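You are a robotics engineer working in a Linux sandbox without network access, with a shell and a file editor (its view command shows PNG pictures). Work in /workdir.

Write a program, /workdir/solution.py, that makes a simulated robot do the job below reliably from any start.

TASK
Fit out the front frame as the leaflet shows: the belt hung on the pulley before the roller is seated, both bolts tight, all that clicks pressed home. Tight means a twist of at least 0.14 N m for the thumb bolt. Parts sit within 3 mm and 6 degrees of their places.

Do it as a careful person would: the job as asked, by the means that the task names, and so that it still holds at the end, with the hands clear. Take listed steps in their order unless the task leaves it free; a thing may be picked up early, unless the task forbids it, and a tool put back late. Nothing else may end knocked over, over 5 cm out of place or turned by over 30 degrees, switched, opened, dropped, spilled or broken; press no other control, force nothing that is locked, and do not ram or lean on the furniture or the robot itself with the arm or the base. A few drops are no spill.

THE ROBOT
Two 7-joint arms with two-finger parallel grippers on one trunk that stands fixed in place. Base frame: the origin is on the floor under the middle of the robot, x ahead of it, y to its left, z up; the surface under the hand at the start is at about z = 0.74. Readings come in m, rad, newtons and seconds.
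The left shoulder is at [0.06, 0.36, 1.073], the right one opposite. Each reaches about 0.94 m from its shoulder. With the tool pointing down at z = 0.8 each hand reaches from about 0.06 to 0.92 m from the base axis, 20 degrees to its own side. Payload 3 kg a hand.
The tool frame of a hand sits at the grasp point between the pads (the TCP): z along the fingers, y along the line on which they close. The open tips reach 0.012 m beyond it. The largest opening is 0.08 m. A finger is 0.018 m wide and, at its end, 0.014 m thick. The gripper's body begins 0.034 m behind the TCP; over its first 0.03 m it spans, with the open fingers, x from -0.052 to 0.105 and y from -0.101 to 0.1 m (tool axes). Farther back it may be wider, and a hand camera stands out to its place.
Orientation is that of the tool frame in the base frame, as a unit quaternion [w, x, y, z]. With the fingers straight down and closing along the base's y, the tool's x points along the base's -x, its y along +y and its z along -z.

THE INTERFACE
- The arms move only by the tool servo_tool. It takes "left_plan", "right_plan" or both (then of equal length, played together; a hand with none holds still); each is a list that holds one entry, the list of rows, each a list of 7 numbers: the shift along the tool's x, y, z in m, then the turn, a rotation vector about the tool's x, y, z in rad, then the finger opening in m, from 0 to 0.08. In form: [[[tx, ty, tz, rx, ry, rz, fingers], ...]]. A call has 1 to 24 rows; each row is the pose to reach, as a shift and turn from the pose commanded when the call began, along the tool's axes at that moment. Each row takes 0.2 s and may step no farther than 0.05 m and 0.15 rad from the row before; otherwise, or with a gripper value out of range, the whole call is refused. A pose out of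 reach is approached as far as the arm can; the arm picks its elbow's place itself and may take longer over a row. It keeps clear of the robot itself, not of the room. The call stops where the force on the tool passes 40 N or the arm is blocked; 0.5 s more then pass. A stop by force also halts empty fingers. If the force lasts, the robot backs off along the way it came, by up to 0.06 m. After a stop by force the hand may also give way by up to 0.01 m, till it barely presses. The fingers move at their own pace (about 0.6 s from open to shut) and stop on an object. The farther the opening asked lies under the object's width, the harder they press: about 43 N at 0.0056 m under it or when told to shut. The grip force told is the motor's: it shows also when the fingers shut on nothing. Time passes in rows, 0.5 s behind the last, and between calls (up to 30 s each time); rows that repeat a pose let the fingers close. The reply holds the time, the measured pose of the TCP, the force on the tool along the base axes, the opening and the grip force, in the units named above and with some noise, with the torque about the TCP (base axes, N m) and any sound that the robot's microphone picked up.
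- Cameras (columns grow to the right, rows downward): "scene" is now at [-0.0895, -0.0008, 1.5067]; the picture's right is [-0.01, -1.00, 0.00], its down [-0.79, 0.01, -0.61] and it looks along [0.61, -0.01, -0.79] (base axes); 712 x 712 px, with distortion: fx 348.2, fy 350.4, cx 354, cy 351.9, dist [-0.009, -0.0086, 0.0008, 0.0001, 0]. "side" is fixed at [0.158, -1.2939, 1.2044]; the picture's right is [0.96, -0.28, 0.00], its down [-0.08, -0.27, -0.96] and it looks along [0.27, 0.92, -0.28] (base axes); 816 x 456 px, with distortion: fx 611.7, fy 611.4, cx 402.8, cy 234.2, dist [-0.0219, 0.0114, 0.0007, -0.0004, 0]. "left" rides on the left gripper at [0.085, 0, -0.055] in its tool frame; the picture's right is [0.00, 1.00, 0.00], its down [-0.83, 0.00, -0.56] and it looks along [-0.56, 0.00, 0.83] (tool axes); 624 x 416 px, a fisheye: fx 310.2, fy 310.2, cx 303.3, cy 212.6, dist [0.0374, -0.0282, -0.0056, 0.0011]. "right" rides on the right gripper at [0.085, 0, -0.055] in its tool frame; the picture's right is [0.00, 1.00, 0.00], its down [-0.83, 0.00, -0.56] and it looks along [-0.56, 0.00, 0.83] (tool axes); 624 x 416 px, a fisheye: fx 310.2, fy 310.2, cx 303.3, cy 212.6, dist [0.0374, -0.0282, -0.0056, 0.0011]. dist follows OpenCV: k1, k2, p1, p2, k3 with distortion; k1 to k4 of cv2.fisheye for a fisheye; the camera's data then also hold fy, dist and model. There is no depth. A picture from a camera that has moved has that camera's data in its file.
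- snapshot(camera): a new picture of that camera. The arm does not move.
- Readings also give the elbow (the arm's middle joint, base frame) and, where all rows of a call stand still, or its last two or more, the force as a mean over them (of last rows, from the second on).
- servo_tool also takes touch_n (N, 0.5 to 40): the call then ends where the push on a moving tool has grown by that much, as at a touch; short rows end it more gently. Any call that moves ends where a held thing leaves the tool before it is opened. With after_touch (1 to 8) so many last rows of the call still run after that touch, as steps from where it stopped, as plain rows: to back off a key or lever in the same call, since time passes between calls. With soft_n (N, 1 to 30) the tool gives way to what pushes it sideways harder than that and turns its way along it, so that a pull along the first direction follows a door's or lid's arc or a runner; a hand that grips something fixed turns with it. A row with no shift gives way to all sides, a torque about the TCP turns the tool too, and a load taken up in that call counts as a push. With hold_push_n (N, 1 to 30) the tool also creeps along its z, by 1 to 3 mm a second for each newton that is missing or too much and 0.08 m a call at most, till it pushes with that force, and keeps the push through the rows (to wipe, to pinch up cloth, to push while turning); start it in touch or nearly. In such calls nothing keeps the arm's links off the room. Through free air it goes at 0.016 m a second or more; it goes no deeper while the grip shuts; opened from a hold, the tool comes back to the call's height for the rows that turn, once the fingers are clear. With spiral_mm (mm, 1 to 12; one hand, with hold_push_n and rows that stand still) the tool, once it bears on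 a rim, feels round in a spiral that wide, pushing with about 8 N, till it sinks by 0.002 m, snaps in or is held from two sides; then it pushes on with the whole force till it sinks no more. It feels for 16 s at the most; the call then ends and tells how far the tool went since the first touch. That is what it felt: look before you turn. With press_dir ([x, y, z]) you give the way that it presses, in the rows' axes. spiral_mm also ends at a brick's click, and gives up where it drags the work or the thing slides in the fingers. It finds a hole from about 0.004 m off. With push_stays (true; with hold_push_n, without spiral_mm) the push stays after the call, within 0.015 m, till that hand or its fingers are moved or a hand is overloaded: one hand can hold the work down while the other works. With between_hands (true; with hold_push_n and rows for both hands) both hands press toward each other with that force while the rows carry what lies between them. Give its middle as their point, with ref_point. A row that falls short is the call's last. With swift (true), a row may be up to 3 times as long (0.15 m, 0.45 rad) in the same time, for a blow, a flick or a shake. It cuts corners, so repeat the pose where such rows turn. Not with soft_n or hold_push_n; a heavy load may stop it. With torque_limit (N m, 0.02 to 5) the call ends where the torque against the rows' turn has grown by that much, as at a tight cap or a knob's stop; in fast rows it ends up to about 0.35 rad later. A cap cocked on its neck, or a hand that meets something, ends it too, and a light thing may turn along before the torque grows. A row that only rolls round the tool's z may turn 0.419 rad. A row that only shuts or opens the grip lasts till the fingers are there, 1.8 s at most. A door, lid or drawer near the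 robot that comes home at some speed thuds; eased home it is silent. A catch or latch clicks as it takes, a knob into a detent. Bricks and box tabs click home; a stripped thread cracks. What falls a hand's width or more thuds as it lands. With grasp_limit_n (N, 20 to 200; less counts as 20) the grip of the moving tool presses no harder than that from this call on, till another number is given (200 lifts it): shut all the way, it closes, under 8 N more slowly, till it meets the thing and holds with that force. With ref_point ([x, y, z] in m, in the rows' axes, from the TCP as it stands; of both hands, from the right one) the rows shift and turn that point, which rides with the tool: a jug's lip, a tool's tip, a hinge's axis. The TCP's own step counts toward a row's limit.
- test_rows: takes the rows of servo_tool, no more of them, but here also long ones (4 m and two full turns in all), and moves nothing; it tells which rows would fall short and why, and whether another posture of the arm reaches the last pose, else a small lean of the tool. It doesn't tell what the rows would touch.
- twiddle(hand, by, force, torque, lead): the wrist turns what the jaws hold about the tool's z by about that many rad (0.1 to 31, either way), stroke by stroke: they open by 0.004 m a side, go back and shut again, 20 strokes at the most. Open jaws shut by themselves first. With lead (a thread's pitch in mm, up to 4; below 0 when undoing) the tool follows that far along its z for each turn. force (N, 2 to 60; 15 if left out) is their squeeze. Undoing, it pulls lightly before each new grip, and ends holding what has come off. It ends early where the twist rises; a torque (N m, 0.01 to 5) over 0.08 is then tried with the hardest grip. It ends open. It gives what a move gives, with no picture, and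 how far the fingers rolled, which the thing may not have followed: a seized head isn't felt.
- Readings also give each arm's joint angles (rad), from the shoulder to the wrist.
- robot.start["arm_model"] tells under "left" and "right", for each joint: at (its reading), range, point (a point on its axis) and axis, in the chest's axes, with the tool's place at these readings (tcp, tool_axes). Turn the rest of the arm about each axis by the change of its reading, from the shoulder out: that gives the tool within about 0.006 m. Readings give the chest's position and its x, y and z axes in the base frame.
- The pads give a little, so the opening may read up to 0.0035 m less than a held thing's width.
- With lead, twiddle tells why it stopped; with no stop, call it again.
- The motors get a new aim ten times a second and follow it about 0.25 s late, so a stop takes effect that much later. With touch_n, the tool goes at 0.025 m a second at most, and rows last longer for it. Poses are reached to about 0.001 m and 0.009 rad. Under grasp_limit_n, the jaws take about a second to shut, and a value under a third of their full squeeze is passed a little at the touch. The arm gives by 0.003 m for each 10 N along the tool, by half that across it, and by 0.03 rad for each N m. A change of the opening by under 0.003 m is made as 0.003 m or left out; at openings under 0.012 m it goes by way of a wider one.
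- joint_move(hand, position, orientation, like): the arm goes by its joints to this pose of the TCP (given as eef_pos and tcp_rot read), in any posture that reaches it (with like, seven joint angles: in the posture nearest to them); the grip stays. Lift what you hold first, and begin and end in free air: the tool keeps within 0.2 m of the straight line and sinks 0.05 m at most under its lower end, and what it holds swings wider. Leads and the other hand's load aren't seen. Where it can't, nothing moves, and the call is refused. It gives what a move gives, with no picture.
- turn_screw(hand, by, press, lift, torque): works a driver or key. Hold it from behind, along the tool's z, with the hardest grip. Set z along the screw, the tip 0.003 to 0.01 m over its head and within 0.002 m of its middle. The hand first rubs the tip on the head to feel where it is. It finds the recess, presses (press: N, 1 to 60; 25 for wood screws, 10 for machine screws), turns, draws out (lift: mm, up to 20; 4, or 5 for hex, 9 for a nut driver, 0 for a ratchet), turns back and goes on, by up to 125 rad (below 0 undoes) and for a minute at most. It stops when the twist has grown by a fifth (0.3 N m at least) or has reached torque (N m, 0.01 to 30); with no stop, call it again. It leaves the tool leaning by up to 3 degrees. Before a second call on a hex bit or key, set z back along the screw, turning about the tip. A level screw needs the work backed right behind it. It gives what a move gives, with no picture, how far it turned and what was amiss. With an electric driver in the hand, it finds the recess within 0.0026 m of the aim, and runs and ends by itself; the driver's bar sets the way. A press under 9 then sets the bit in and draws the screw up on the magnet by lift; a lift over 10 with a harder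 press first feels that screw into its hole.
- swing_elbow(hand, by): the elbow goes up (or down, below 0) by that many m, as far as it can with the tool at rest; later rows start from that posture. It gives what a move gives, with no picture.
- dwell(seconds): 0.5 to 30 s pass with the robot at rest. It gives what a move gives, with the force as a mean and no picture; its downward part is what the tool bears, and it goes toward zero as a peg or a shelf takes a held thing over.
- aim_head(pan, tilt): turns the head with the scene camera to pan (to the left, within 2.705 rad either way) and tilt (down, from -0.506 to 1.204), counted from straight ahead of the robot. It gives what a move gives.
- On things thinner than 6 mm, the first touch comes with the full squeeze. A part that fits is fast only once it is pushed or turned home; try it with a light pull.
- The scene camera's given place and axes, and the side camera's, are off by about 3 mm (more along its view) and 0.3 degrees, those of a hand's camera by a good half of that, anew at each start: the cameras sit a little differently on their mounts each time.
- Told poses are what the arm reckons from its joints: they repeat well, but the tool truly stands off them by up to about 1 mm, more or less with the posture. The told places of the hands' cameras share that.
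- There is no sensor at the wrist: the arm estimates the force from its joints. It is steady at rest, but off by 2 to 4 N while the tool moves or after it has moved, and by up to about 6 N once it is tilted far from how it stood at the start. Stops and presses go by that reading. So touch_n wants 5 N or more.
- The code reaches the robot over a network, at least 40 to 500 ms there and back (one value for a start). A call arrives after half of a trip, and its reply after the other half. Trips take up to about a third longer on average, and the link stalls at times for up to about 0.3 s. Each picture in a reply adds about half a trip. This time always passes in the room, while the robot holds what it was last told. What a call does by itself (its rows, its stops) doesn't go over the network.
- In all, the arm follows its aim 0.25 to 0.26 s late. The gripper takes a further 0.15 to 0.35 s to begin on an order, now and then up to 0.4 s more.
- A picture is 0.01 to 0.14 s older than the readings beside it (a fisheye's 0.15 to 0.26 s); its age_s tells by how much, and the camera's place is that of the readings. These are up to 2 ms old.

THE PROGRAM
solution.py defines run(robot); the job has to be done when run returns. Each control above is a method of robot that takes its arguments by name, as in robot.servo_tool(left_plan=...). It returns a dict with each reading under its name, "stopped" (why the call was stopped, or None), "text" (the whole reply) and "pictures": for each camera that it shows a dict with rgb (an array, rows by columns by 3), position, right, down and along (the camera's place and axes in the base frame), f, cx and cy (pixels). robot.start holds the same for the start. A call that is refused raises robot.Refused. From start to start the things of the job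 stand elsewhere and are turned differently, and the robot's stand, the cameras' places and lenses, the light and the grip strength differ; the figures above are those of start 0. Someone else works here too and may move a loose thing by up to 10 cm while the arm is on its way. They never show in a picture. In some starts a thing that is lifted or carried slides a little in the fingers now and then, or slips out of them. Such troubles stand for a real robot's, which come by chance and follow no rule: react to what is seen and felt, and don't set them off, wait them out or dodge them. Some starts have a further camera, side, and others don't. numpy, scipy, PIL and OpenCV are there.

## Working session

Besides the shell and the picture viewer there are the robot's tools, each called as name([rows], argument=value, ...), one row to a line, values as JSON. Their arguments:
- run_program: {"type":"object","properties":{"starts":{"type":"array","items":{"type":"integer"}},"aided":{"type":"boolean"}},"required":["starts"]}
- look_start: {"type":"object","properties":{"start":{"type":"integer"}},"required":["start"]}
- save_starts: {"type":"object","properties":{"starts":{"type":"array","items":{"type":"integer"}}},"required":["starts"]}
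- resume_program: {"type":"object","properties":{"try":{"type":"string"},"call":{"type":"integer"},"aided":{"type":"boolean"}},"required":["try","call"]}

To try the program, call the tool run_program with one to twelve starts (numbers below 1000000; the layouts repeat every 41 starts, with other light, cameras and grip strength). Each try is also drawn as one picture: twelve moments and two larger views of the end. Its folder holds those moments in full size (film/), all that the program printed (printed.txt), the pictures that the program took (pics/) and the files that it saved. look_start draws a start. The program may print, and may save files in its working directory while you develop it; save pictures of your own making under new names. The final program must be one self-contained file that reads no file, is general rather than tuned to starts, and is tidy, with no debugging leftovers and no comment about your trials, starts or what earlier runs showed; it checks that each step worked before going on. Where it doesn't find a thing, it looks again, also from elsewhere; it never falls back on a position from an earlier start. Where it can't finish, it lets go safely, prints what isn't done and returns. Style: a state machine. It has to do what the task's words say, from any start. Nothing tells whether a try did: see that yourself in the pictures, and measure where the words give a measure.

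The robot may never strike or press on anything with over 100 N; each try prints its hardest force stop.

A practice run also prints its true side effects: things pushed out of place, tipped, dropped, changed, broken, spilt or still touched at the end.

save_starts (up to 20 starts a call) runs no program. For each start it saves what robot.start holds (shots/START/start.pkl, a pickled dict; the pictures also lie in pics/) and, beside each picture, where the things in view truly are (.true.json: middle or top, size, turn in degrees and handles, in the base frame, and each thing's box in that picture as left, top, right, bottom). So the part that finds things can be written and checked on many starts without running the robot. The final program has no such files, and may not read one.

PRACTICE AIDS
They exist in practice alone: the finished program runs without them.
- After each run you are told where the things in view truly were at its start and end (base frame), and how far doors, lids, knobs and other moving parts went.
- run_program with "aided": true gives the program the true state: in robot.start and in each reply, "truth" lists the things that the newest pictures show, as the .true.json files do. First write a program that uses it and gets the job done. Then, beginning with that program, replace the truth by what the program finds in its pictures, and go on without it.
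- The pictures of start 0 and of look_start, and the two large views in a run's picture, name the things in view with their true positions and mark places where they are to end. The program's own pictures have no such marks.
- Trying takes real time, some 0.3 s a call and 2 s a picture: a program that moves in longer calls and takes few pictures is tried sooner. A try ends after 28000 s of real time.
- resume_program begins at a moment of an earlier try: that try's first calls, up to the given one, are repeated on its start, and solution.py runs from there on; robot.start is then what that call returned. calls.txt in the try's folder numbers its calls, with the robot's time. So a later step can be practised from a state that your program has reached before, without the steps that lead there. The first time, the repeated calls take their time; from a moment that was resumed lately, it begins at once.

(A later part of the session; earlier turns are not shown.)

```bash
cd /workdir/dev; cat src/40_hand.py src/45_bench.py
```

```text
# ------------------------------------------------------------------ arms

DOWN = pose(turn=np.pi * Y)
FULL_OPENING = 80 * MM
FAST, CARRY, SLOW, CREEP = 45 * MM, 30 * MM, 10 * MM, 2 * MM    # the longest row of a move
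TOUCH, FIRM_PUSH, HARD_PUSH = 8, 27, 35    # N


class Hindered(Exception):
    """Something did not go as it was meant to."""


def tool_pose(place, yaw=0.0, lean=0.0):
    """The tool pointing down, then leaning so that the fingers point ahead, then turned by yaw."""
    return pose(place, yaw * Z) @ pose(turn=-lean * Y) @ DOWN


class Hand:
    """One arm with its gripper and its camera. Poses are in the bench axes unless they are called told."""

    def __init__(self, robot, side, readings, bench):
        self.robot, self.side, self.readings = robot, side, readings
        self.name = "left" if side == LEFT else "right"
        self.told_shoulder = np.add(readings["chest position"], readings["arm_model"][self.name]["point"][0])
        self.told_aim, self.arrivals, self.opening = self.told, 1, FULL_OPENING
        self.failed_at, self.clicked = [], False
        self.field = View(readings["pictures"][self.name])
        self.field.blind(gripper(80)[0].solids, self.told)
        self.lens = inverse(self.told) @ self.field.told
        self.expect(bench)

    def expect(self, bench):
        """Start from a rough pose of the bench, which the hand's own pictures then refine."""
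        self.base, self.camera = inverse(bench), Camera(bench, spread_of((1.5, 1.5, 3), 0.2))

    @property
    def told(self):
        w, x, y, z = self.readings[self.name + "_tcp_rot"]
        return pose(self.readings[self.name + "_eef_pos"], Rotation.from_quat([x, y, z, w]).as_rotvec())

    @property
    def pose(self):
        return self.base @ self.told

    @property
    def aim(self):
        """The pose last commanded, from which the next rows count."""
        return self.base @ self.told_aim

    @property
    def shoulder(self):
        return apply(self.base, self.told_shoulder)

    @property
    def width(self):
        return self.readings[self.name + "_width"]

    @property
    def rest(self):
        """Where the hand waits, high up on its own side."""
        return tool_pose(self.shoulder + (0.44, 0.28 * self.side, 0.02))

    def posture(self, T):
        """A pose as the arm sees it: bearing, distance and height from the shoulder, then the tool's swing
        off plumb and its yaw, both counted from that bearing."""
        x, y, z = T[:3, 3] - self.shoulder
        bearing = np.arctan2(y, x)
        facing = pose(turn=-bearing * Z) @ T
        tilt = swing(-Z, facing[:3, 2])
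        level = pose(turn=-tilt) @ facing @ DOWN
        middle = -45 * DEG * self.side
        yaw = (np.arctan2(level[1, 0], level[0, 0]) - middle + np.pi) % (2 * np.pi) - np.pi + middle
        return np.r_[bearing, np.hypot(x, y), z, tilt, yaw]

    def between(self, A, B, shares):
        """Poses on the way from A to B, curving round the shoulder and turning as the wrist allows."""
        start, end = self.posture(A), self.posture(B)
        return [pose(self.shoulder, p[0] * Z) @ pose((p[1], 0, p[2]), p[3:6]) @ pose(turn=p[6] * Z) @ DOWN
                for p in start + np.outer(shares, end - start)]

    def strain(self, T):
        """How near a pose takes the arm to the ends of its stretch and of its wrist's turn: 1 at an end."""
        flange = apply(T, -0.207 * Z) - self.shoulder
        wrist = flange - 0.088 * unit(flange - (flange @ T[:3, 2]) * T[:3, 2])
        bearing, *_, yaw = self.posture(T)
        turn = yaw + bearing - np.arctan2(flange[1], flange[0]) + 45 * DEG * self.side
        return max(abs(np.linalg.norm(wrist) - 0.465) / 0.24, abs(turn) / (150 * DEG))

    def plan(self, poses, openings=None):
        steps = zip(inverse(self.aim) @ np.array(poses), openings or itertools.repeat(self.opening))
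        return {self.name + "_plan": [[np.r_[step[:3, 3], rotvec(step), opening].tolist() for step, opening in steps]]}

    def reaches(self, targets):
        """Whether the arm can pass through all these poses in turn."""
        poses = []
        for A, B in zip([self.aim, *targets], targets):
            count = 1 + int(np.linalg.norm(self.posture(A) - self.posture(B)) / 1.3)
            poses += self.between(A, B, np.arange(1, count + 1) / count)
        try:
            return "short" not in self.robot.test_rows(**self.plan(poses))["text"]
        except self.robot.Refused:
            return False

    def call(self, control, **arguments):
        reply = getattr(self.robot, control)(**arguments)
        self.readings.update(reply)
        self.clicked |= any(line.startswith("heard") and ("snap" in line or "click" in line) for line in reply["text"].splitlines())
        return reply

    def glide(self, A, B, pace):
        """Row poses from A to B that set off and arrive gently."""
        marks = self.between(A, B, np.linspace(0, 1, 9))
        rows = 8 * max(max(distance_between(a, b) / pace, angle_between(a, b) / 0.135) for a, b in zip(marks, marks[1:]))
        steps = np.convolve(np.ones(1 + int(rows)), np.ones(3 if pace > SLOW and rows > 1 else 2))
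        return self.between(A, B, np.cumsum(steps) / steps.sum())

    def forget_aim(self):
        """After the arm has moved by itself, only its reading tells what is commanded."""
        self.told_aim, self.arrivals = self.told, 0

    def follow(self, poses, **options):
        """Play row poses until they end or the robot stops them. Returns why it stopped, if it did."""
        for first in range(0, len(poses), 22):
            rows = poses[first:first + 22]
            reply = self.call("servo_tool", **self.plan(rows + 2 * rows[-1:]), **options)
            start, self.told_aim = self.told_aim, inverse(self.base) @ rows[-1]
            if "on the row's line" in reply["text"]:
                way, gone = (T[:3, 3] - start[:3, 3] for T in (self.told_aim, self.told))
                self.told_aim = blend(start, self.told_aim, gone @ way / max(way @ way, 1e-9))
            elif "measured one" in reply["text"]:
                self.forget_aim()
            elif "out of reach" in reply["text"]:
                self.forget_aim()
                return "the arm fell short"
            if reply["stopped"]:
                return reply["stopped"]
        return None

    def through(self, targets, pace):
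        return [T for A, B in zip((self.aim, *targets), targets) for T in self.glide(A, B, pace)]

    def move(self, *targets, pace=FAST):
        """Go through free air. Each arrival also refines what is known of the commanded pose."""
        stopped = self.follow(self.through(targets, pace))
        if stopped or distance_between(self.aim, self.pose) > 8 * MM or angle_between(self.aim, self.pose) > 3 * DEG:
            self.forget_aim()
            raise Hindered(stopped or "the arm did not arrive")
        self.arrivals += 1
        self.told_aim = blend(self.told_aim, self.told, max(1 / self.arrivals, 0.2))

    def feel(self, *targets, newtons=TOUCH, pace=CREEP):
        """Go through the targets until the push has grown by so much. Returns whether it has."""
        stopped = self.follow(self.through(targets, pace), touch_n=newtons)
        if stopped and "the force on the tool" not in stopped:
            raise Hindered(stopped)
        return bool(stopped)

    def feel_round(self):
        """Bear down lightly and circle until what is held sinks in. Returns whether it has."""
        reply = self.call("servo_tool", **self.plan([self.aim] * 8), hold_push_n=12, spiral_mm=4, press_dir=(-self.aim[2, :3]).tolist())
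        self.forget_aim()
        return bool(reply["stopped"])

    def push_down(self, newtons):
        self.feel(shifted(self.aim, -19 * MM * Z), newtons=newtons, pace=1 * MM)

    def stroke(self, middle, sweep, torque):
        """Roll back with open fingers, shut them, roll forward through a middle pose and open them again.
        Returns whether the torque stopped it."""
        start, end = (middle @ pose(turn=angle * Z) for angle in (-sweep / 2, sweep / 2))
        if distance_between(self.aim, end) + angle_between(self.aim, end) > 1e-4:
            self.set_fingers(self.opening)
            self.follow(self.through([end], SLOW))
        rolls = [self.aim @ pose(turn=-angle * Z) for angle in np.linspace(0, sweep, 5)]
        rows = self.plan([*rolls[1:], *rolls[::-1], rolls[0], rolls[0]], 4 * [self.opening] + 6 * [0] + [self.opening])
        stopped = self.call("servo_tool", **rows, torque_limit=torque)["stopped"]
        if stopped:
            self.forget_aim()
        return bool(stopped) and angle_between(self.pose, start) > 2 * DEG

    def set_fingers(self, opening):
        self.opening = np.clip(opening, 0, FULL_OPENING)
        self.follow([self.aim] * 3)

    def look(self, others):
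        """A picture whose place is taken from the frame's edges in it."""
        view = View(self.call("snapshot", camera=self.name)["pictures"][self.name])
        view.blind(gripper(round(self.width / MM))[0].solids, view.told @ inverse(self.lens @ self.camera.mount))
        self.base = self.camera.register(view, others)
        return view


# ------------------------------------------------------------------ what is known of the bench

@dataclass(eq=False)
class Piece:
    """One part. It has no pose while it is in a hand or not found."""
    kind: Kind
    pose: np.ndarray = None
    fitted: bool = False
    lost_at: np.ndarray = None
    sought: bool = False

    def lose(self, near):
        self.pose, self.lost_at, self.sought = None, near[:3, 3], False


class Bench:
    """The things on the table, and ways for a hand among them."""

    def __init__(self):
        self.fixtures = [Body(shape, ORIGIN) for shape in (FRAME, STANDS, NEXT_JOB, TABLE)]
        self.pieces = [Piece(kind) for kind, _ in STEPS]

    def bodies(self, but=None):
        return self.fixtures + [Body(p.kind.shape, p.pose) for p in self.pieces if p.pose is not None and p is not but]

    def look(self, hand, held=()):
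        bodies = [*self.bodies(), *held]
        view = hand.look(bodies[1:])
        table = FLOOR[::2, ::2].reshape(-1, 3) * (1, 1, 0) + 2 * MM * Z
        view.balance(table[view.shows(table, bodies)])
        return view

    @property
    def missing(self):
        return [piece for piece in self.pieces if piece.pose is None and not piece.fitted]

    def first(self, kind):
        return next(piece for piece in self.pieces if piece.kind is kind)

    def lift(self, piece):
        piece.lose(piece.pose)
        if piece.kind is ROLLER and self.first(BELT).fitted:
            self.first(BELT).pose = None

    def lay(self, piece, place):
        piece.pose = place
        if piece.kind is ROLLER and self.first(BELT).fitted:
            self.first(BELT).pose = hanging_belt(place)

    def discover(self, views, least):
        """Give the missing pieces the best matches that the views hold for them."""
        for piece in self.missing:
            for stand in (stand for stand in piece.kind.stands if fits(piece.kind, stand, self.bodies())):
                match = locate(piece.kind, stand, views, self.bodies(), 3 * MM)
                note("  stand", piece.kind.name, p6(match.pose), match.score, match.share)  #DBG
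                if piece.pose is None and match.score > least - 0.35 and match.share > 0.25:
                    piece.pose = match.pose
        while self.missing:
            wanted, matches = Counter(piece.kind for piece in self.missing), []
            for kind, count in wanted.items():
                for match in candidates(kind, views, self.bodies()):
                    matches.append((match, kind))
                    count -= match.score > CLEAR_MATCH
                    if not count:
                        break
            for match, kind in sorted(matches, key=lambda found: -found[0].score):
                piece = next((piece for piece in self.missing if piece.kind is kind), None)
                note("  match", kind.name, p6(match.pose), match.score, match.share, piece is not None) if match.score > 0.6 else 0  #DBG
                if piece and match.score > least and match.share > 0.25 and fits(kind, match.pose, self.bodies()):
                    piece.pose = match.pose
            if len(self.missing) == wanted.total():
                break

    def review(self, view, but=None):
        """Forget the places of loose pieces that are no longer there."""
        for piece in (p for p in self.pieces if p.pose is not None and not p.fitted and p is not but):
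            if np.linalg.norm(piece.pose[:3, 3] - view.eye) < SIGHT_RANGE:
                sights = sights_of(Body(piece.kind.shape, piece.pose), [view], self.bodies(piece), piece.kind.paint)
                steps = ticks(3 * MM, 1 * MM)
                match = judged(sights, best_shift(sights, piece.pose, grid(steps, steps, 0))[0])
                note("  review", piece.kind.name, p6(piece.pose), match.score, match.share) if match.share > 0.6 and match.score < 0.9 else 0  #DBG
                if match.share > 0.6 and match.score < NO_MATCH:
                    piece.lose(piece.pose)


def fits(kind, place, bodies):
    """Whether a part could be at this pose without reaching into something else."""
    core = 0.7 * kind.shape.painted.skin + 0.3 * kind.shape.painted.centre
    return gaps(apply(place, core), bodies, 1 * MM).min() > -1 * MM


def room(poses, opening, bodies, load=()):
    """The least gap that the hand and what it holds keep from the bodies at these poses. That of the hand's
    body counts a third."""
    fingers, rest = gripper(round(opening / MM))
    near = gaps(apply_each(poses, np.vstack([fingers.skin, *load])), bodies, 12 * MM)
    return min(near.min(), gaps(apply_each(poses, rest.skin), bodies, 36 * MM).min() / 3)


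def route(hand, start, end, bodies, load=()):
    """Poses that lead from start straight up, across as low as is safe, and straight down to end."""
    count = 2 + int(distance_between(start, end) / (20 * MM) + angle_between(start, end) / (12 * DEG))
    for level in min(start[2, 3], end[2, 3]) + np.arange(0, 0.36, 0.02):
        A, B = (shifted(T, max(level - T[2, 3], 0) * Z) for T in (start, end))
        if all(room([T], hand.opening, bodies, load) > 10 * MM for T in hand.between(A, B, np.linspace(0, 1, count))):
            return [A, B, end]
    raise Hindered("no free way for the hand")


def lookouts(hands, spots, worth, bodies):
    """Hands and tool poses to look from, with the worth of the spots that each would show, the best first."""
    options = []
    for eye in grid(np.arange(-0.33, 0.3, 0.1), ticks(0.45, 0.1125), 0.25):
        open_to = np.linalg.norm(spots - eye, axis=1) < SIGHT_RANGE
        open_to[open_to] = ~hidden(eye, spots[open_to], bodies)
        for hand, yaw, lean in itertools.product(hands, np.arange(0, 360, 45) * DEG, (0, -25 * DEG)):
            tool = tool_pose(eye, yaw, lean) @ pose(-hand.lens[:3, 3])
            if open_to.any() and eye[1] * hand.side > -0.15 and hand.strain(tool) < 0.92:
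                hand.field.pose = tool @ hand.lens
                gain = worth[open_to] @ hand.field.shows(spots[open_to], [])
                effort = np.linalg.norm(hand.posture(tool) - hand.posture(hand.aim))
                options.append((gain / (1 + 0.1 * effort), hand, tool))
    return sorted(options, key=lambda option: -option[0])
```

```bash
cd /workdir/dev; cat src/50_plan.py
```

```text
# ------------------------------------------------------------------ choosing grasps

HOVER, LIFT = 70 * MM, 25 * MM
OVER_ROLLER_END = tool_pose((0, -170 * MM, HOVER), 90 * DEG)
LEANS = np.array([0, -10, 10, -20, 20, -30, 28, -40, 35, -48, 42]) * DEG
SLIDES = np.array([0, -2, 2, -4, 4, -6, 6]) * 12.5 * MM


@dataclass
class Access:
    """How a hand gets to a pose from above: the poses on the way back up, and how far the fingers are open."""
    cost: float = np.inf
    way: list = None
    opening: float = 0


@dataclass
class Transfer:
    """How a hand takes a piece and where it leaves it. The hold is the tool's pose in the piece's axes."""
    cost: float = np.inf
    hand: Hand = None
    piece: Piece = None
    hold: np.ndarray = None
    width: float = 0
    pick: Access = None
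    goal: np.ndarray = None
    put: np.ndarray = None
    aside: bool = False


@cache
def holds(kind):
    """The ways to hold a kind of part, as cost, hold and width, the handiest first."""
    found = []
    for (rank, grip), lean, back, high in itertools.product(enumerate(kind.grips), LEANS, (0, 5 * MM), (0, 1)):
        spare = grip.band[1] - grip.band[0] - 8 - 5 * abs(np.sin(lean))
        if (back and not lean) or (high and spare < 4) or ((lean or high) and kind in (ROLLER, BOLT)):
            continue
        height = (grip.band[0] + high * spare + 9 * (np.cos(lean) + abs(np.sin(lean)))) * MM
        hold = tool_pose((-np.sign(lean) * back, 0, height), 0, lean) @ pose(-3 * MM * Z)
        found.append((2 * rank + abs(lean) / (14 * DEG) + 400 * back + 4 * high,
                      pose(grip.balance * MM * Y, (grip.turn or 0) * DEG * Z) @ hold, grip.width * MM))
    return sorted(found, key=itemgetter(0))


def effort(hand, tool):
    """The cost of a pose for the arm alone."""
    strain = max(hand.strain(tool), hand.strain(shifted(tool, max(0.13 - tool[2, 3], 0) * Z)))
    turn = abs(hand.posture(tool)[-1] - hand.posture(hand.aim)[-1])
    failures = sum(distance_between(tool, T) < 40 * MM and angle_between(tool, T) < 16 * DEG for T in hand.failed_at)
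    return np.inf if strain > 1 else 10 * max(strain - 0.8, 0) + 0.3 * turn + 4 * failures


def way_up(hand, tool, opening, bodies, target=None, slides=(0,)):
    """The access to one pose. To get out from under something, the hand may first slide level."""
    best = Access()
    if room([tool], opening, bodies) < 1.2 * MM:
        return best
    ahead = unit(tool[:3, 0] * (1, 1, 0))
    for slide in slides:
        cost = 2 + abs(slide) / (25 * MM) if slide else 0
        if cost >= best.cost:
            break
        level = [2 * MM * Z + ahead * s for s in np.linspace(0, slide, 1 + round(abs(slide) / (12.5 * MM))) if slide]
        shifts = level + [ahead * slide + height * MM * Z for height in (6, 14, 24, 36, 50, 70, 95, 130)]
        gap = room([shifted(tool, shift) for shift in shifts], opening, bodies)
        above = shifted(tool, ahead * slide + HOVER * Z)
        if target:
            points = apply(target.pose, target.shape.skin[::3])
            points = points[points[:, 2] > target.top - 8 * MM]
            gap = min(gap, gaps(points + np.array(shifts)[:, None], bodies, 5 * MM).min() + 2 * MM)
            cost += 4 * hidden(apply(above, hand.lens[:3, 3]), points, bodies).mean() ** 2
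        cost += max(6 - gap / MM, 0)
        if gap > 1.5 * MM and cost < best.cost:
            best = Access(cost, [tool, *[shifted(tool, shift) for shift in level[::2]], above], opening)
    return best


def best_access(hand, tools, openings, bodies, target=None, limit=np.inf):
    """The cheapest access to any of some poses, with the first of the openings that there is room for."""
    best = Access()
    options = [(effort(hand, tool) + 2 * rank, tool, opening) for tool in tools for rank, opening in enumerate(openings)]
    for cost, tool, opening in sorted(options, key=itemgetter(0)):
        if cost >= min(best.cost, limit):
            break
        access = way_up(hand, tool, opening, bodies, target, SLIDES if target else (0,))
        access.cost += cost
        best = min(best, access, key=attrgetter("cost"))
    return best


def put_access(hand, kind, hold, width, goal, bodies, limit=np.inf):
    return best_access(hand, [goal @ turn @ hold for turn in kind.turns], [width + 6 * MM], bodies, limit=limit)


def plan_transfer(hands, piece, goal, bodies):
    """The cheapest way to bring a piece to a goal in one go."""
    best, kind = Transfer(), piece.kind
    for (cost, hold, width), hand in itertools.product(holds(kind), hands):
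        pick = best_access(hand, [piece.pose @ turn @ hold for turn in kind.turns], [width + 12 * MM, width + 6 * MM],
                           bodies, Body(kind.shape, piece.pose), best.cost - cost)
        if cost + pick.cost < best.cost:
            put = put_access(hand, kind, hold, width, goal, bodies, best.cost - cost - pick.cost)
            if cost + pick.cost + put.cost < best.cost:
                best = Transfer(cost + pick.cost + put.cost, hand, piece, hold, width, pick, goal, put.way[0] @ inverse(hold))
    return best


def plan_belt(hands, piece, roller, bodies):
    """A way to take the belt by its wall, slanting, so that a quarter turn stands it up in front of the pulley."""
    hold = tool_pose((48.2 * MM, 0, 14.5 * MM), 90 * DEG, -45 * DEG) @ pose(-3 * MM * Z)
    goal, best = roller @ BELT_ON_PULLEY, Transfer()
    for hand in (hand for hand in hands if hand.strain(goal @ hold) < 1):
        pick = best_access(hand, [piece.pose @ turn @ hold for turn in BELT.turns], [20 * MM], bodies, Body(BELT.shape, piece.pose))
        best = min(best, Transfer(pick.cost, hand, piece, hold, 3 * MM, pick, goal), key=attrgetter("cost"))
    return best


def on_table(points, margin):
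    return TABLE.distance(points * (1, 1, 0) + TABLE.centre * Z) < -margin


def headroom(spots, bodies, most):
    """How far places on the floor are from what is tall enough to be in the way of a hand's body."""
    return gaps(spots + 70 * MM * Z, [body for body in bodies if body.top > 45 * MM], most)


def free_spots(body, bodies):
    """Places on the table with room for a part and for a hand around it, the better and nearer ones first."""
    spots = FLOOR[::4, ::4].reshape(-1, 3)
    spots = spots[(spots[:, 2] == 0) & on_table(spots, body.shape.radius + 15 * MM)]
    spots = spots[gaps(spots + 10 * MM * Z, [b for b in bodies if b.shape is not TABLE], 0.2) > body.shape.radius + 25 * MM]
    return spots[np.argsort(0.12 * np.linalg.norm(spots - body.centre, axis=1) - headroom(spots, bodies, 0.12))]


@cache
def pushers():
    """Ways to push along x with a finger that just clears the floor at the origin: cost, tool pose and opening."""
    found = []
    for yaw, lean, roll, finger in grid(np.arange(0, 360, 22.5) * DEG, np.array([0, 18, -25, -47]) * DEG,
                                        ticks(16, 16) * DEG, (0, LEFT, RIGHT)):
        tool, opening = tool_pose((0, 0, 0), yaw, lean) @ pose(turn=roll * X), abs(finger) * FULL_OPENING
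        skin = gripper(round(opening / MM))[0].skin
        tip = apply(tool, skin[skin[:, 1] * finger >= 0])
        lowest = tip[:, 2].min()
        if lowest < apply(tool, skin)[:, 2].min() + 1 * MM:
            tip = tip[tip[:, 2] < lowest + 15 * MM]
            cost = abs(lean) / (40 * DEG) + abs(roll) / (12 * DEG) + 2 * np.sin(2 * yaw) ** 2 + abs(finger) / 2
            found.append((cost, shifted(tool, (-tip[:, 0].max(), -tip[:, 1].mean(), 3.5 * MM - lowest)), opening))
    return sorted(found, key=itemgetter(0))


def plan_push(hands, piece, bodies):
    """A way to push a piece that is hard to get at along the floor, to where there is more room round it."""
    body, best = Body(piece.kind.shape, piece.pose), Transfer()
    skin, lengths = apply(piece.pose, body.shape.skin), np.arange(1, 9) * 12 * MM
    foot, things = np.r_[body.centre[:2], skin[:, 2].min()], [*bodies, body]
    for heading in np.arange(0, 360, 22.5) * DEG:
        axes = pose(foot, heading * Z)
        shifts = np.outer(lengths, axes[:3, 0])
        costs = (75 * MM - headroom(foot + shifts, bodies, 75 * MM)) / (6 * MM) + lengths / (40 * MM)
        free = gaps(skin[skin[:, 2] > foot[2] + 2 * MM] + shifts[:, None], bodies, 1 * MM).min(1) > -1 * MM
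        shifts = shifts[np.minimum.accumulate(free & on_table(foot + shifts, body.shape.radius + 8 * MM))]
        costs = costs[:len(shifts)]
        behind = axes @ pose((apply(inverse(axes), skin)[:, 0].min() - 4 * MM) * X)
        for cost, tool, opening in pushers() if len(shifts) > 1 else ():
            if cost + costs[1:].min() >= best.cost:
                break
            tool = behind @ tool
            hand = min(hands, key=lambda hand: effort(hand, tool))
            cost += effort(hand, tool)
            if cost + costs[1:].min() < best.cost and room([tool], opening, things) > 2 * MM:
                ends = list(itertools.takewhile(lambda end: room([end], opening, bodies) > 2 * MM,
                                                (shifted(tool, shift) for shift in shifts)))
                if len(ends) > 1 and cost + costs[1:len(ends)].min() < best.cost:
                    last, access = 1 + costs[1:len(ends)].argmin(), way_up(hand, tool, opening, things, slides=SLIDES)
                    access.way = access.way and [ends[last], *access.way]
                    push = Transfer(cost + costs[last] + access.cost, hand, piece, pick=access, goal=shifted(piece.pose, shifts[last]))
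                    best = min(best, push, key=attrgetter("cost"))
    return best


def loose_grasps(kind, body):
    """Grasps that need not meet a part's faces squarely, as cost, tool pose with the part midway between the
    fingers, width, and how far to the side the hand comes down, so that closing draws the part over."""
    skin, found = apply(body.pose, body.shape.skin), []
    floor = skin[:, 2].min()
    for yaw, lean, roll, back, high in grid(np.arange(0, 360, 15) * DEG, np.array([0, 20, -25, -48]) * DEG,
                                            ticks(14, 14) * DEG, np.array([0, 7, 14]) * MM, (0, 1)):
        tool = tool_pose(body.centre, yaw, lean) @ pose(turn=roll * X) @ pose(-3 * MM * Z)
        tips = apply(tool, grid((-9, 9), (-35, 35), 12) * MM)[:, 2].min()
        level = max(floor + 3 * MM, body.top - (9 + 20 * abs(roll)) * MM) if high else floor + 3 * MM
        tool = shifted(tool, (level - tips) * Z + back * (np.sign(lean) or 1) * unit(tool[:3, 0] * (1, 1, 0)))
        x, y, z = apply(inverse(tool), skin).T
        caught = y[(np.abs(x) < 7.5 * MM) & (np.abs(z - 3 * MM) < 7.5 * MM)]
        if len(caught) and np.ptp(caught) > 0.7 * np.ptp(y):
            width, tool = np.ptp(caught), tool @ pose((caught.max() + caught.min()) / 2 * Y)
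            askew = 0 if kind.spins(body.pose) else np.arccos(np.abs(tool[:3, 1] @ body.pose[:3, :3]).max())
            cost = abs(lean) / (30 * DEG) + abs(roll) / (7 * DEG) + askew / (8 * DEG) + 200 * back
            spare = (FULL_OPENING - width) / 2 - 4 * MM
            found += [(cost + 60 * abs(side), tool, width, side) for side in (0, spare, -spare) if spare > 0]
    return sorted(found, key=itemgetter(0))


def plan_aside(hands, piece, bodies):
    """A way to bring a piece that is hard to get at to where it stands free."""
    body = Body(piece.kind.shape, piece.pose)
    spots = free_spots(body, bodies)[:60:4]
    for cost, tool, width, side in loose_grasps(piece.kind, body):
        opening = min(width + 2 * abs(side) + 14 * MM, FULL_OPENING)
        hand = min(hands, key=lambda hand: effort(hand, tool))
        if effort(hand, tool) == np.inf or room([tool @ pose(side * Y)], opening, [*bodies, body]) < 2 * MM:
            continue
        pick, hold = way_up(hand, tool @ pose(side * Y), opening, bodies, body, SLIDES), body.back @ tool
        for spot in spots if pick.way else ():
            if put_access(hand, piece.kind, hold, width, pose(spot), bodies).way:
                return Transfer(cost + pick.cost, hand, piece, hold, width, pick, pose(spot), pose(spot), True)
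    return Transfer()


def press_access(hand, point, bodies):
    """The cheapest access that sets the tips of the shut fingers on a point."""
    for lean in LEANS:
        tools = [tool_pose(point, yaw, lean) @ at_mm(-9 * np.sign(lean), 0, -12) for yaw in np.arange(0, 360, 15) * DEG]
        access = best_access(hand, tools, [0], bodies)
        if access.way:
            return access
    raise Hindered("no room to press it home")
```

```bash
cd /workdir/dev; cat src/60_job.py
```

```text
# ------------------------------------------------------------------ the job

ATTEMPTS, MOST_LOOKS = 10, 14
HEAD_AIMS = [(0, 0.9), (0, 0.7), (0.3, 0.8), (-0.3, 0.8)]
BOLT_TORQUE, BOLT_SWEEP, BOLT_STROKES = 0.25, 84 * DEG, (24, 44)    # N m; one stroke; the fewest and the most


class State(Enum):
    ORIENT = auto()
    SEARCH = auto()
    CHOOSE = auto()
    APPROACH = auto()
    GRASP = auto()
    CARRY = auto()
    SET_ASIDE = auto()
    INSERT = auto()
    HANG = auto()
    TIGHTEN = auto()
    RELEASE = auto()
    INSPECT = auto()
    PRESS = auto()
    ADVANCE = auto()
    RECOVER = auto()
    FINISH = auto()
    END = auto()


class Job:
    """The state machine. Each state is a method that returns the next state."""

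    def __init__(self, robot):
        self.robot, self.readings = robot, dict(robot.start)
        self.bench, self.hands, self.transfer = Bench(), [], Transfer()
        self.steps, self.attempts, self.holding = list(STEPS), 0, False

    def run(self, state=State.ORIENT):
        while state is not State.END:
            mark(self, state)  #DBG
            try:
                state = getattr(self, state.name.lower())()
            except (Hindered, self.robot.Refused) as trouble:
                print(f"{self.kind.name}, {state.name.lower()}: {trouble}")
                state = State.END if state is State.FINISH else State.RECOVER

    @property
    def kind(self):
        return self.steps[0][0]

    @property
    def seat(self):
        return hanging_belt(self.bench.first(ROLLER).pose) if self.kind is BELT else self.steps[0][1]

    @property
    def hand(self):
        return self.transfer.hand

    @property
    def piece(self):
        return self.transfer.piece

    @property
    def held(self):
        """The pose of the piece in the fingers."""
        return self.hand.pose @ inverse(self.transfer.hold)

    def clear_for(self, hand):
        for other in self.hands:
            if other is not hand and distance_between(other.aim, other.rest) > 30 * MM:
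                other.move(*route(other, other.aim, other.rest, self.bench.bodies()))

    def travel(self, hand, end):
        """Bring a hand to a pose, the other one out of its way first."""
        self.clear_for(hand)
        load = [apply(inverse(self.transfer.hold), self.piece.kind.shape.skin)] if self.holding else []
        hand.move(*route(hand, hand.aim, end, self.bench.bodies(), load), pace=CARRY if load else FAST)

    def look_over(self, spots, worth):
        """A view from wherever the most worth of the spots is in sight."""
        bodies = self.bench.bodies()
        for _, hand, tool in lookouts(self.hands, spots, worth, bodies):
            if room([tool], FULL_OPENING, bodies) > 10 * MM and hand.reaches(route(hand, hand.aim, tool, bodies)):
                hand.opening = FULL_OPENING
                self.travel(hand, tool)
                return self.bench.look(hand)
        raise Hindered("nowhere to look from")

    def look_at_piece(self, tool):
        """Match the piece in a view from a tool pose; the roller is looked at from over its end."""
        hand, piece = self.hand, self.piece
        hand.opening = FULL_OPENING
        self.travel(hand, piece.pose @ OVER_ROLLER_END if piece.kind is ROLLER else tool)
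        view = self.bench.look(hand)
        match = locate(piece.kind, piece.pose, [view], self.bench.bodies(piece), 5 * MM)
        note("  seen", p6(inverse(piece.pose) @ match.pose), match.score, match.share)  #DBG
        self.bench.review(view, piece)
        return view, match

    def look_at_load(self):
        """See that the piece is still in the fingers, and how it sits there."""
        if not self.grips():
            raise Hindered("it has left the fingers")
        if self.piece.kind is not ROLLER:
            view = self.bench.look(self.hand, [Body(self.piece.kind.shape, self.held)])
            match = locate_held(self.piece.kind, self.held, self.hand.pose, view, self.bench.bodies())
            self.transfer.hold = inverse(match.pose) @ self.hand.pose

    def grips(self):
        return abs(self.hand.width - self.transfer.width) < 5 * MM and self.hand.width > self.hand.opening + 0.6 * MM

    def tool_at(self, goal):
        """The tool pose at which the piece, held as it is, stands at a goal, with the least turn."""
        tools = [goal @ turn @ self.transfer.hold for turn in self.piece.kind.turns]
        return min(tools, key=lambda tool: angle_between(tool, self.hand.aim))

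    # -------------------------------------------------------------- states

    def orient(self):
        """Move the hands out of the head camera's sight, and find the frame and the leaflet with it."""
        self.hands = [Hand(self.robot, side, self.readings, pose(TABLE_HEIGHT * Z)) for side in SIDES]
        for hand in self.hands:
            hand.move(shifted(hand.aim, max(hand.rest[2, 3] - hand.aim[2, 3], 0) * Z), hand.rest)
        for pan, tilt in HEAD_AIMS:
            view = View(self.robot.snapshot(camera="scene")["pictures"]["scene"])
            camera = Camera(find_frame(view), spread_of((3, 3, 5), 0.3))
            camera.register(view, [])
            note("  frame", p6(camera.bench), view.frame_score)  #DBG
            if view.frame_score > NO_MATCH:
                for hand in self.hands:
                    hand.expect(camera.bench)
                leaflet = nudge(LEAFLET, find_leaflet(view), [view], self.bench.bodies(), 42 * MM, 12 * DEG)
                self.bench.fixtures.append(Body(LEAFLET_STAND, leaflet))
                note("  leaflet", p6(leaflet))  #DBG
                return State.SEARCH
            self.robot.aim_head(pan=pan, tilt=tilt)
        return State.FINISH

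    def search(self):
        """Look from one place after another, first where the missing pieces were last, until they are found."""
        spots = FLOOR[1::3, 1::3].reshape(-1, 3) + 12 * MM * Z
        worth, views = np.full(len(spots), 0.01), []
        for piece in self.bench.missing:
            piece.sought = True
            if piece.lost_at is None:
                worth += np.where(spots[:, 0] < 0.24, 1, 0.2) * (spots[:, 2] < 20 * MM)
            else:
                worth += np.exp(-(np.linalg.norm((spots - piece.lost_at)[:, :2], axis=1) / 0.12) ** 2)
        at_first = worth.sum()
        while self.bench.missing and len(views) < MOST_LOOKS:
            views.append(self.look_over(spots, worth))
            self.bench.review(views[-1])
            worth[views[-1].shows(spots, self.bench.bodies())
                  & (np.linalg.norm(spots - views[-1].eye, axis=1) < SIGHT_RANGE)] *= 0.15
            note("  search", len(views), worth.sum() / at_first, [p.kind.name for p in self.bench.missing][:5])  #DBG
            if worth.sum() < 0.2 * at_first:
                self.bench.discover(views, FAIR_MATCH if len(views) < 0.7 * MOST_LOOKS else WEAK_MATCH)
        return State.CHOOSE

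    def choose(self):
        """Plan how the next piece gets to its seat, or else to where it is easier to take."""
        self.attempts += 1
        if self.attempts > ATTEMPTS:
            return State.FINISH
        pieces = [p for p in self.bench.pieces if p.kind is self.kind and p.pose is not None and not p.fitted]
        if not pieces or any(not p.sought or (p.kind, self.kind) == (ROLLER, BELT) for p in self.bench.missing):
            return State.SEARCH
        piece = min(pieces, key=lambda p: distance_between(p.pose, self.seat))
        bodies = self.bench.bodies(piece)
        if self.kind is BELT:
            self.transfer = plan_belt(self.hands, piece, self.bench.first(ROLLER).pose, bodies)
        else:
            self.transfer = plan_transfer(self.hands, piece, shifted(self.seat, self.kind.let_go * MM * Z), bodies)
        if not self.hand:
            self.transfer = plan_aside(self.hands, piece, bodies)
        return State.APPROACH if self.hand else State.FINISH

    def approach(self):
        """Go over the piece and see that it still lies as planned."""
        hand, piece, pick = self.hand, self.piece, self.transfer.pick
        self.clear_for(hand)
        if not hand.reaches([*route(hand, hand.aim, pick.way[-1], self.bench.bodies()), pick.way[0]]):
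            raise Hindered("it is out of reach")
        _, match = self.look_at_piece(pick.way[-1])
        if match.absent:
            piece.lose(piece.pose)
        elif match.share > 0.3:
            change = match.pose @ inverse(piece.pose)
            piece.pose, pick.way = match.pose, [change @ tool for tool in pick.way]
        return State.GRASP if all(p.sought for p in self.bench.missing) else State.SEARCH

    def grasp(self):
        """Come down round the piece, close on it and lift it."""
        hand, piece, pick = self.hand, self.piece, self.transfer.pick
        hand.opening = pick.opening
        if piece.kind is ROLLER:
            self.travel(hand, pick.way[-1])
        if hand.feel(*pick.way[::-1], pace=5 * MM):
            raise Hindered("the hand met something on its way down")
        hand.opening = self.transfer.width - 3 * MM if piece.kind.soft else 0
        hand.follow([self.tool_at(piece.pose)] * 4)
        if not self.grips():
            raise Hindered(f"the fingers closed to {hand.width / MM:.0f} mm")
        self.holding = True
        self.bench.lift(piece)
        way = [tool @ inverse(pick.way[0]) @ hand.aim for tool in pick.way[1:]]
        hand.move(*way[:-1], shifted(way[-1], (LIFT - HOVER) * Z), pace=SLOW)
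        return State.CARRY

    def carry(self):
        """Bring the piece over its goal, or the belt beside the roller's end, and see how it sits in the fingers."""
        hand, kind, transfer = self.hand, self.piece.kind, self.transfer
        if kind is BELT and not transfer.aside:
            self.travel(hand, shifted(transfer.goal, BELT_WAY[0]) @ transfer.hold)
        else:
            put = put_access(hand, kind, transfer.hold, transfer.width, transfer.goal, self.bench.bodies())
            tool = put.way[0] if put.way else transfer.put @ transfer.hold
            self.travel(hand, shifted(tool, (kind.rim - kind.let_go + 12) * MM * Z))
        self.look_at_load()
        return State.SET_ASIDE if transfer.aside else State.HANG if kind is BELT else State.INSERT

    def set_aside(self):
        self.hand.feel(shifted(self.tool_at(self.transfer.goal), -5 * MM * Z))
        return State.RELEASE

    def insert(self):
        """Lower the piece, feel round for the seat if it bears on the rim, and push it in."""
        hand, kind, tool = self.hand, self.kind, self.tool_at(self.transfer.goal)
        hand.clicked = False
        hand.move(shifted(tool, (kind.rim - kind.let_go + 6) * MM * Z), pace=SLOW)
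        touched = hand.feel(shifted(tool, 0 if kind.let_go else -4 * MM * Z))
        note("  high", (hand.pose[2, 3] - tool[2, 3]) / MM)  #DBG
        if touched and hand.pose[2, 3] - tool[2, 3] > min(kind.rim - 3.5, 9.5) * MM:
            if not hand.feel_round() or np.linalg.norm((hand.pose - tool)[:2, 3]) > 7 * MM:
                raise Hindered("it does not sink into its seat")
            note("  high", (hand.pose[2, 3] - tool[2, 3]) / MM)  #DBG
        if kind is BOLT:
            return State.TIGHTEN
        if not kind.let_go and kind is not ROLLER:
            hand.push_down(14 if kind is MODULE else FIRM_PUSH)
            note("  high", (hand.pose[2, 3] - tool[2, 3]) / MM)  #DBG
        return State.RELEASE

    def hang(self):
        """Thread the belt onto the pulley; where it catches, back out the same way."""
        hand, transfer = self.hand, self.transfer
        way = [shifted(transfer.goal, shift) @ transfer.hold for shift in BELT_WAY]
        if hand.feel(*way, pace=3 * MM):
            hand.move(*[tool for tool in way[::-1] if tool[1, 3] < hand.pose[1, 3]], way[0], pace=3 * MM)
            raise Hindered("it caught on its way")
        return State.RELEASE

    def tighten(self):
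        """Turn the bolt in short strokes, which keep the fingers off the roller, until its twist stops them."""
        hand, stops = self.hand, 0
        head = apply(self.held if self.holding else self.seat, BOLT.shape.high * Z)
        middle = min((tool_pose(np.r_[head[:2], self.seat[2, 3] + 40 * MM], side * 90 * DEG) for side in SIDES),
                     key=hand.strain)
        if self.holding:
            hand.move(shifted(middle, (hand.pose - middle)[2, 3] * Z) @ pose(turn=BOLT_SWEEP / 2 * Z), pace=SLOW)
        hand.set_fingers(self.transfer.width + 7 * MM)
        self.holding = False
        for count in range(BOLT_STROKES[1]):
            stops += hand.stroke(middle, BOLT_SWEEP, BOLT_TORQUE) and count >= BOLT_STROKES[0]
            if stops == 4:
                break
        note("  strokes", count + 1, "stops", stops)  #DBG
        return State.RELEASE

    def release(self):
        hand, piece = self.hand, self.piece
        hand.set_fingers(self.transfer.width + 6 * MM)
        self.holding = False
        self.bench.lay(piece, self.transfer.goal if self.transfer.aside else self.seat)
        if piece.kind is BELT:
            hand.move(hand.aim @ pose(-HOVER * Z), pace=SLOW / 2)
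        else:
            hand.move(shifted(hand.aim, 50 * MM * Z), pace=SLOW)
        return State.INSPECT

    def inspect(self):
        """See that the piece has stayed where it was put."""
        piece, kind = self.piece, self.piece.kind
        view, match = self.look_at_piece(self.hand.aim)
        if match.absent or self.transfer.aside:
            piece.lose(piece.pose)
            return State.SEARCH
        if kind is ROLLER and distance_between(match.pose, piece.pose) > 0.7 * MM:
            self.bench.lay(piece, match.pose)
            return State.CHOOSE
        if kind is BOLT:
            sights = sights_of(Body(kind.shape, piece.pose), [view], self.bench.bodies(piece))
            note("  bolt", p6(best_shift(sights, piece.pose, grid(0, 0, ticks(9 * MM, 0.25 * MM)))[0]))  #DBG
        return State.ADVANCE if kind in (BELT, ROLLER, BOLT) or self.hand.clicked else State.PRESS

    def press(self):
        """Press the piece home with the shut fingers; how deep they get tells whether it is seated."""
        hand, kind, top = self.hand, self.kind, apply(self.seat, self.kind.shape.high * Z)
        tool = press_access(hand, top, self.bench.bodies(self.piece)).way[0]
        hand.opening = 0
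        self.travel(hand, shifted(tool, (kind.rim + 4) * MM * Z))
        hand.feel(shifted(tool, -5 * MM * Z))
        note("  top", (hand.pose[2, 3] - tool[2, 3]) / MM)  #DBG
        for newtons in FIRM_PUSH, HARD_PUSH:
            hand.push_down(newtons)
            if hand.clicked or not kind.clicks:
                break
        proud = hand.pose[2, 3] - tool[2, 3]
        note("  top", proud / MM)  #DBG
        hand.move(shifted(hand.aim, 40 * MM * Z))
        if hand.clicked or (abs(proud) < 2.5 * MM and not kind.clicks):
            return State.ADVANCE
        self.piece.pose = shifted(self.seat, proud * Z)
        print(f"{kind.name}: not home")
        return State.CHOOSE

    def advance(self):
        self.piece.fitted = True
        if len(self.steps) == 1:
            return State.FINISH
        self.steps, self.attempts = self.steps[1:], 0
        return State.CHOOSE

    def recover(self):
        """Try again with what is still in the fingers, or else open them and look for it."""
        hand = self.hand
        self.attempts += 1
        if self.attempts > ATTEMPTS or not self.hands:
            return State.FINISH
        if self.holding and self.grips():
            hand.move(shifted(hand.aim, 20 * MM * Z), pace=SLOW)
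            return State.CARRY
        if hand and not self.piece.fitted:
            if not self.holding:
                hand.failed_at.append(self.transfer.pick.way[0])
            self.piece.lose(self.held if self.piece.pose is None else self.piece.pose)
            self.holding = False
            hand.set_fingers(max(hand.width, self.transfer.width + 6 * MM))
            hand.move(shifted(hand.aim, max(0.14 - hand.aim[2, 3], 0) * Z), pace=SLOW)
        return State.CHOOSE

    def finish(self):
        for hand in self.hands:
            hand.move(*route(hand, hand.aim, hand.rest, self.bench.bodies()))
        print("Not done:", [piece.kind.name for piece in self.bench.pieces if not piece.fitted])
        return State.END


def run(robot):
    Job(robot).run()
```

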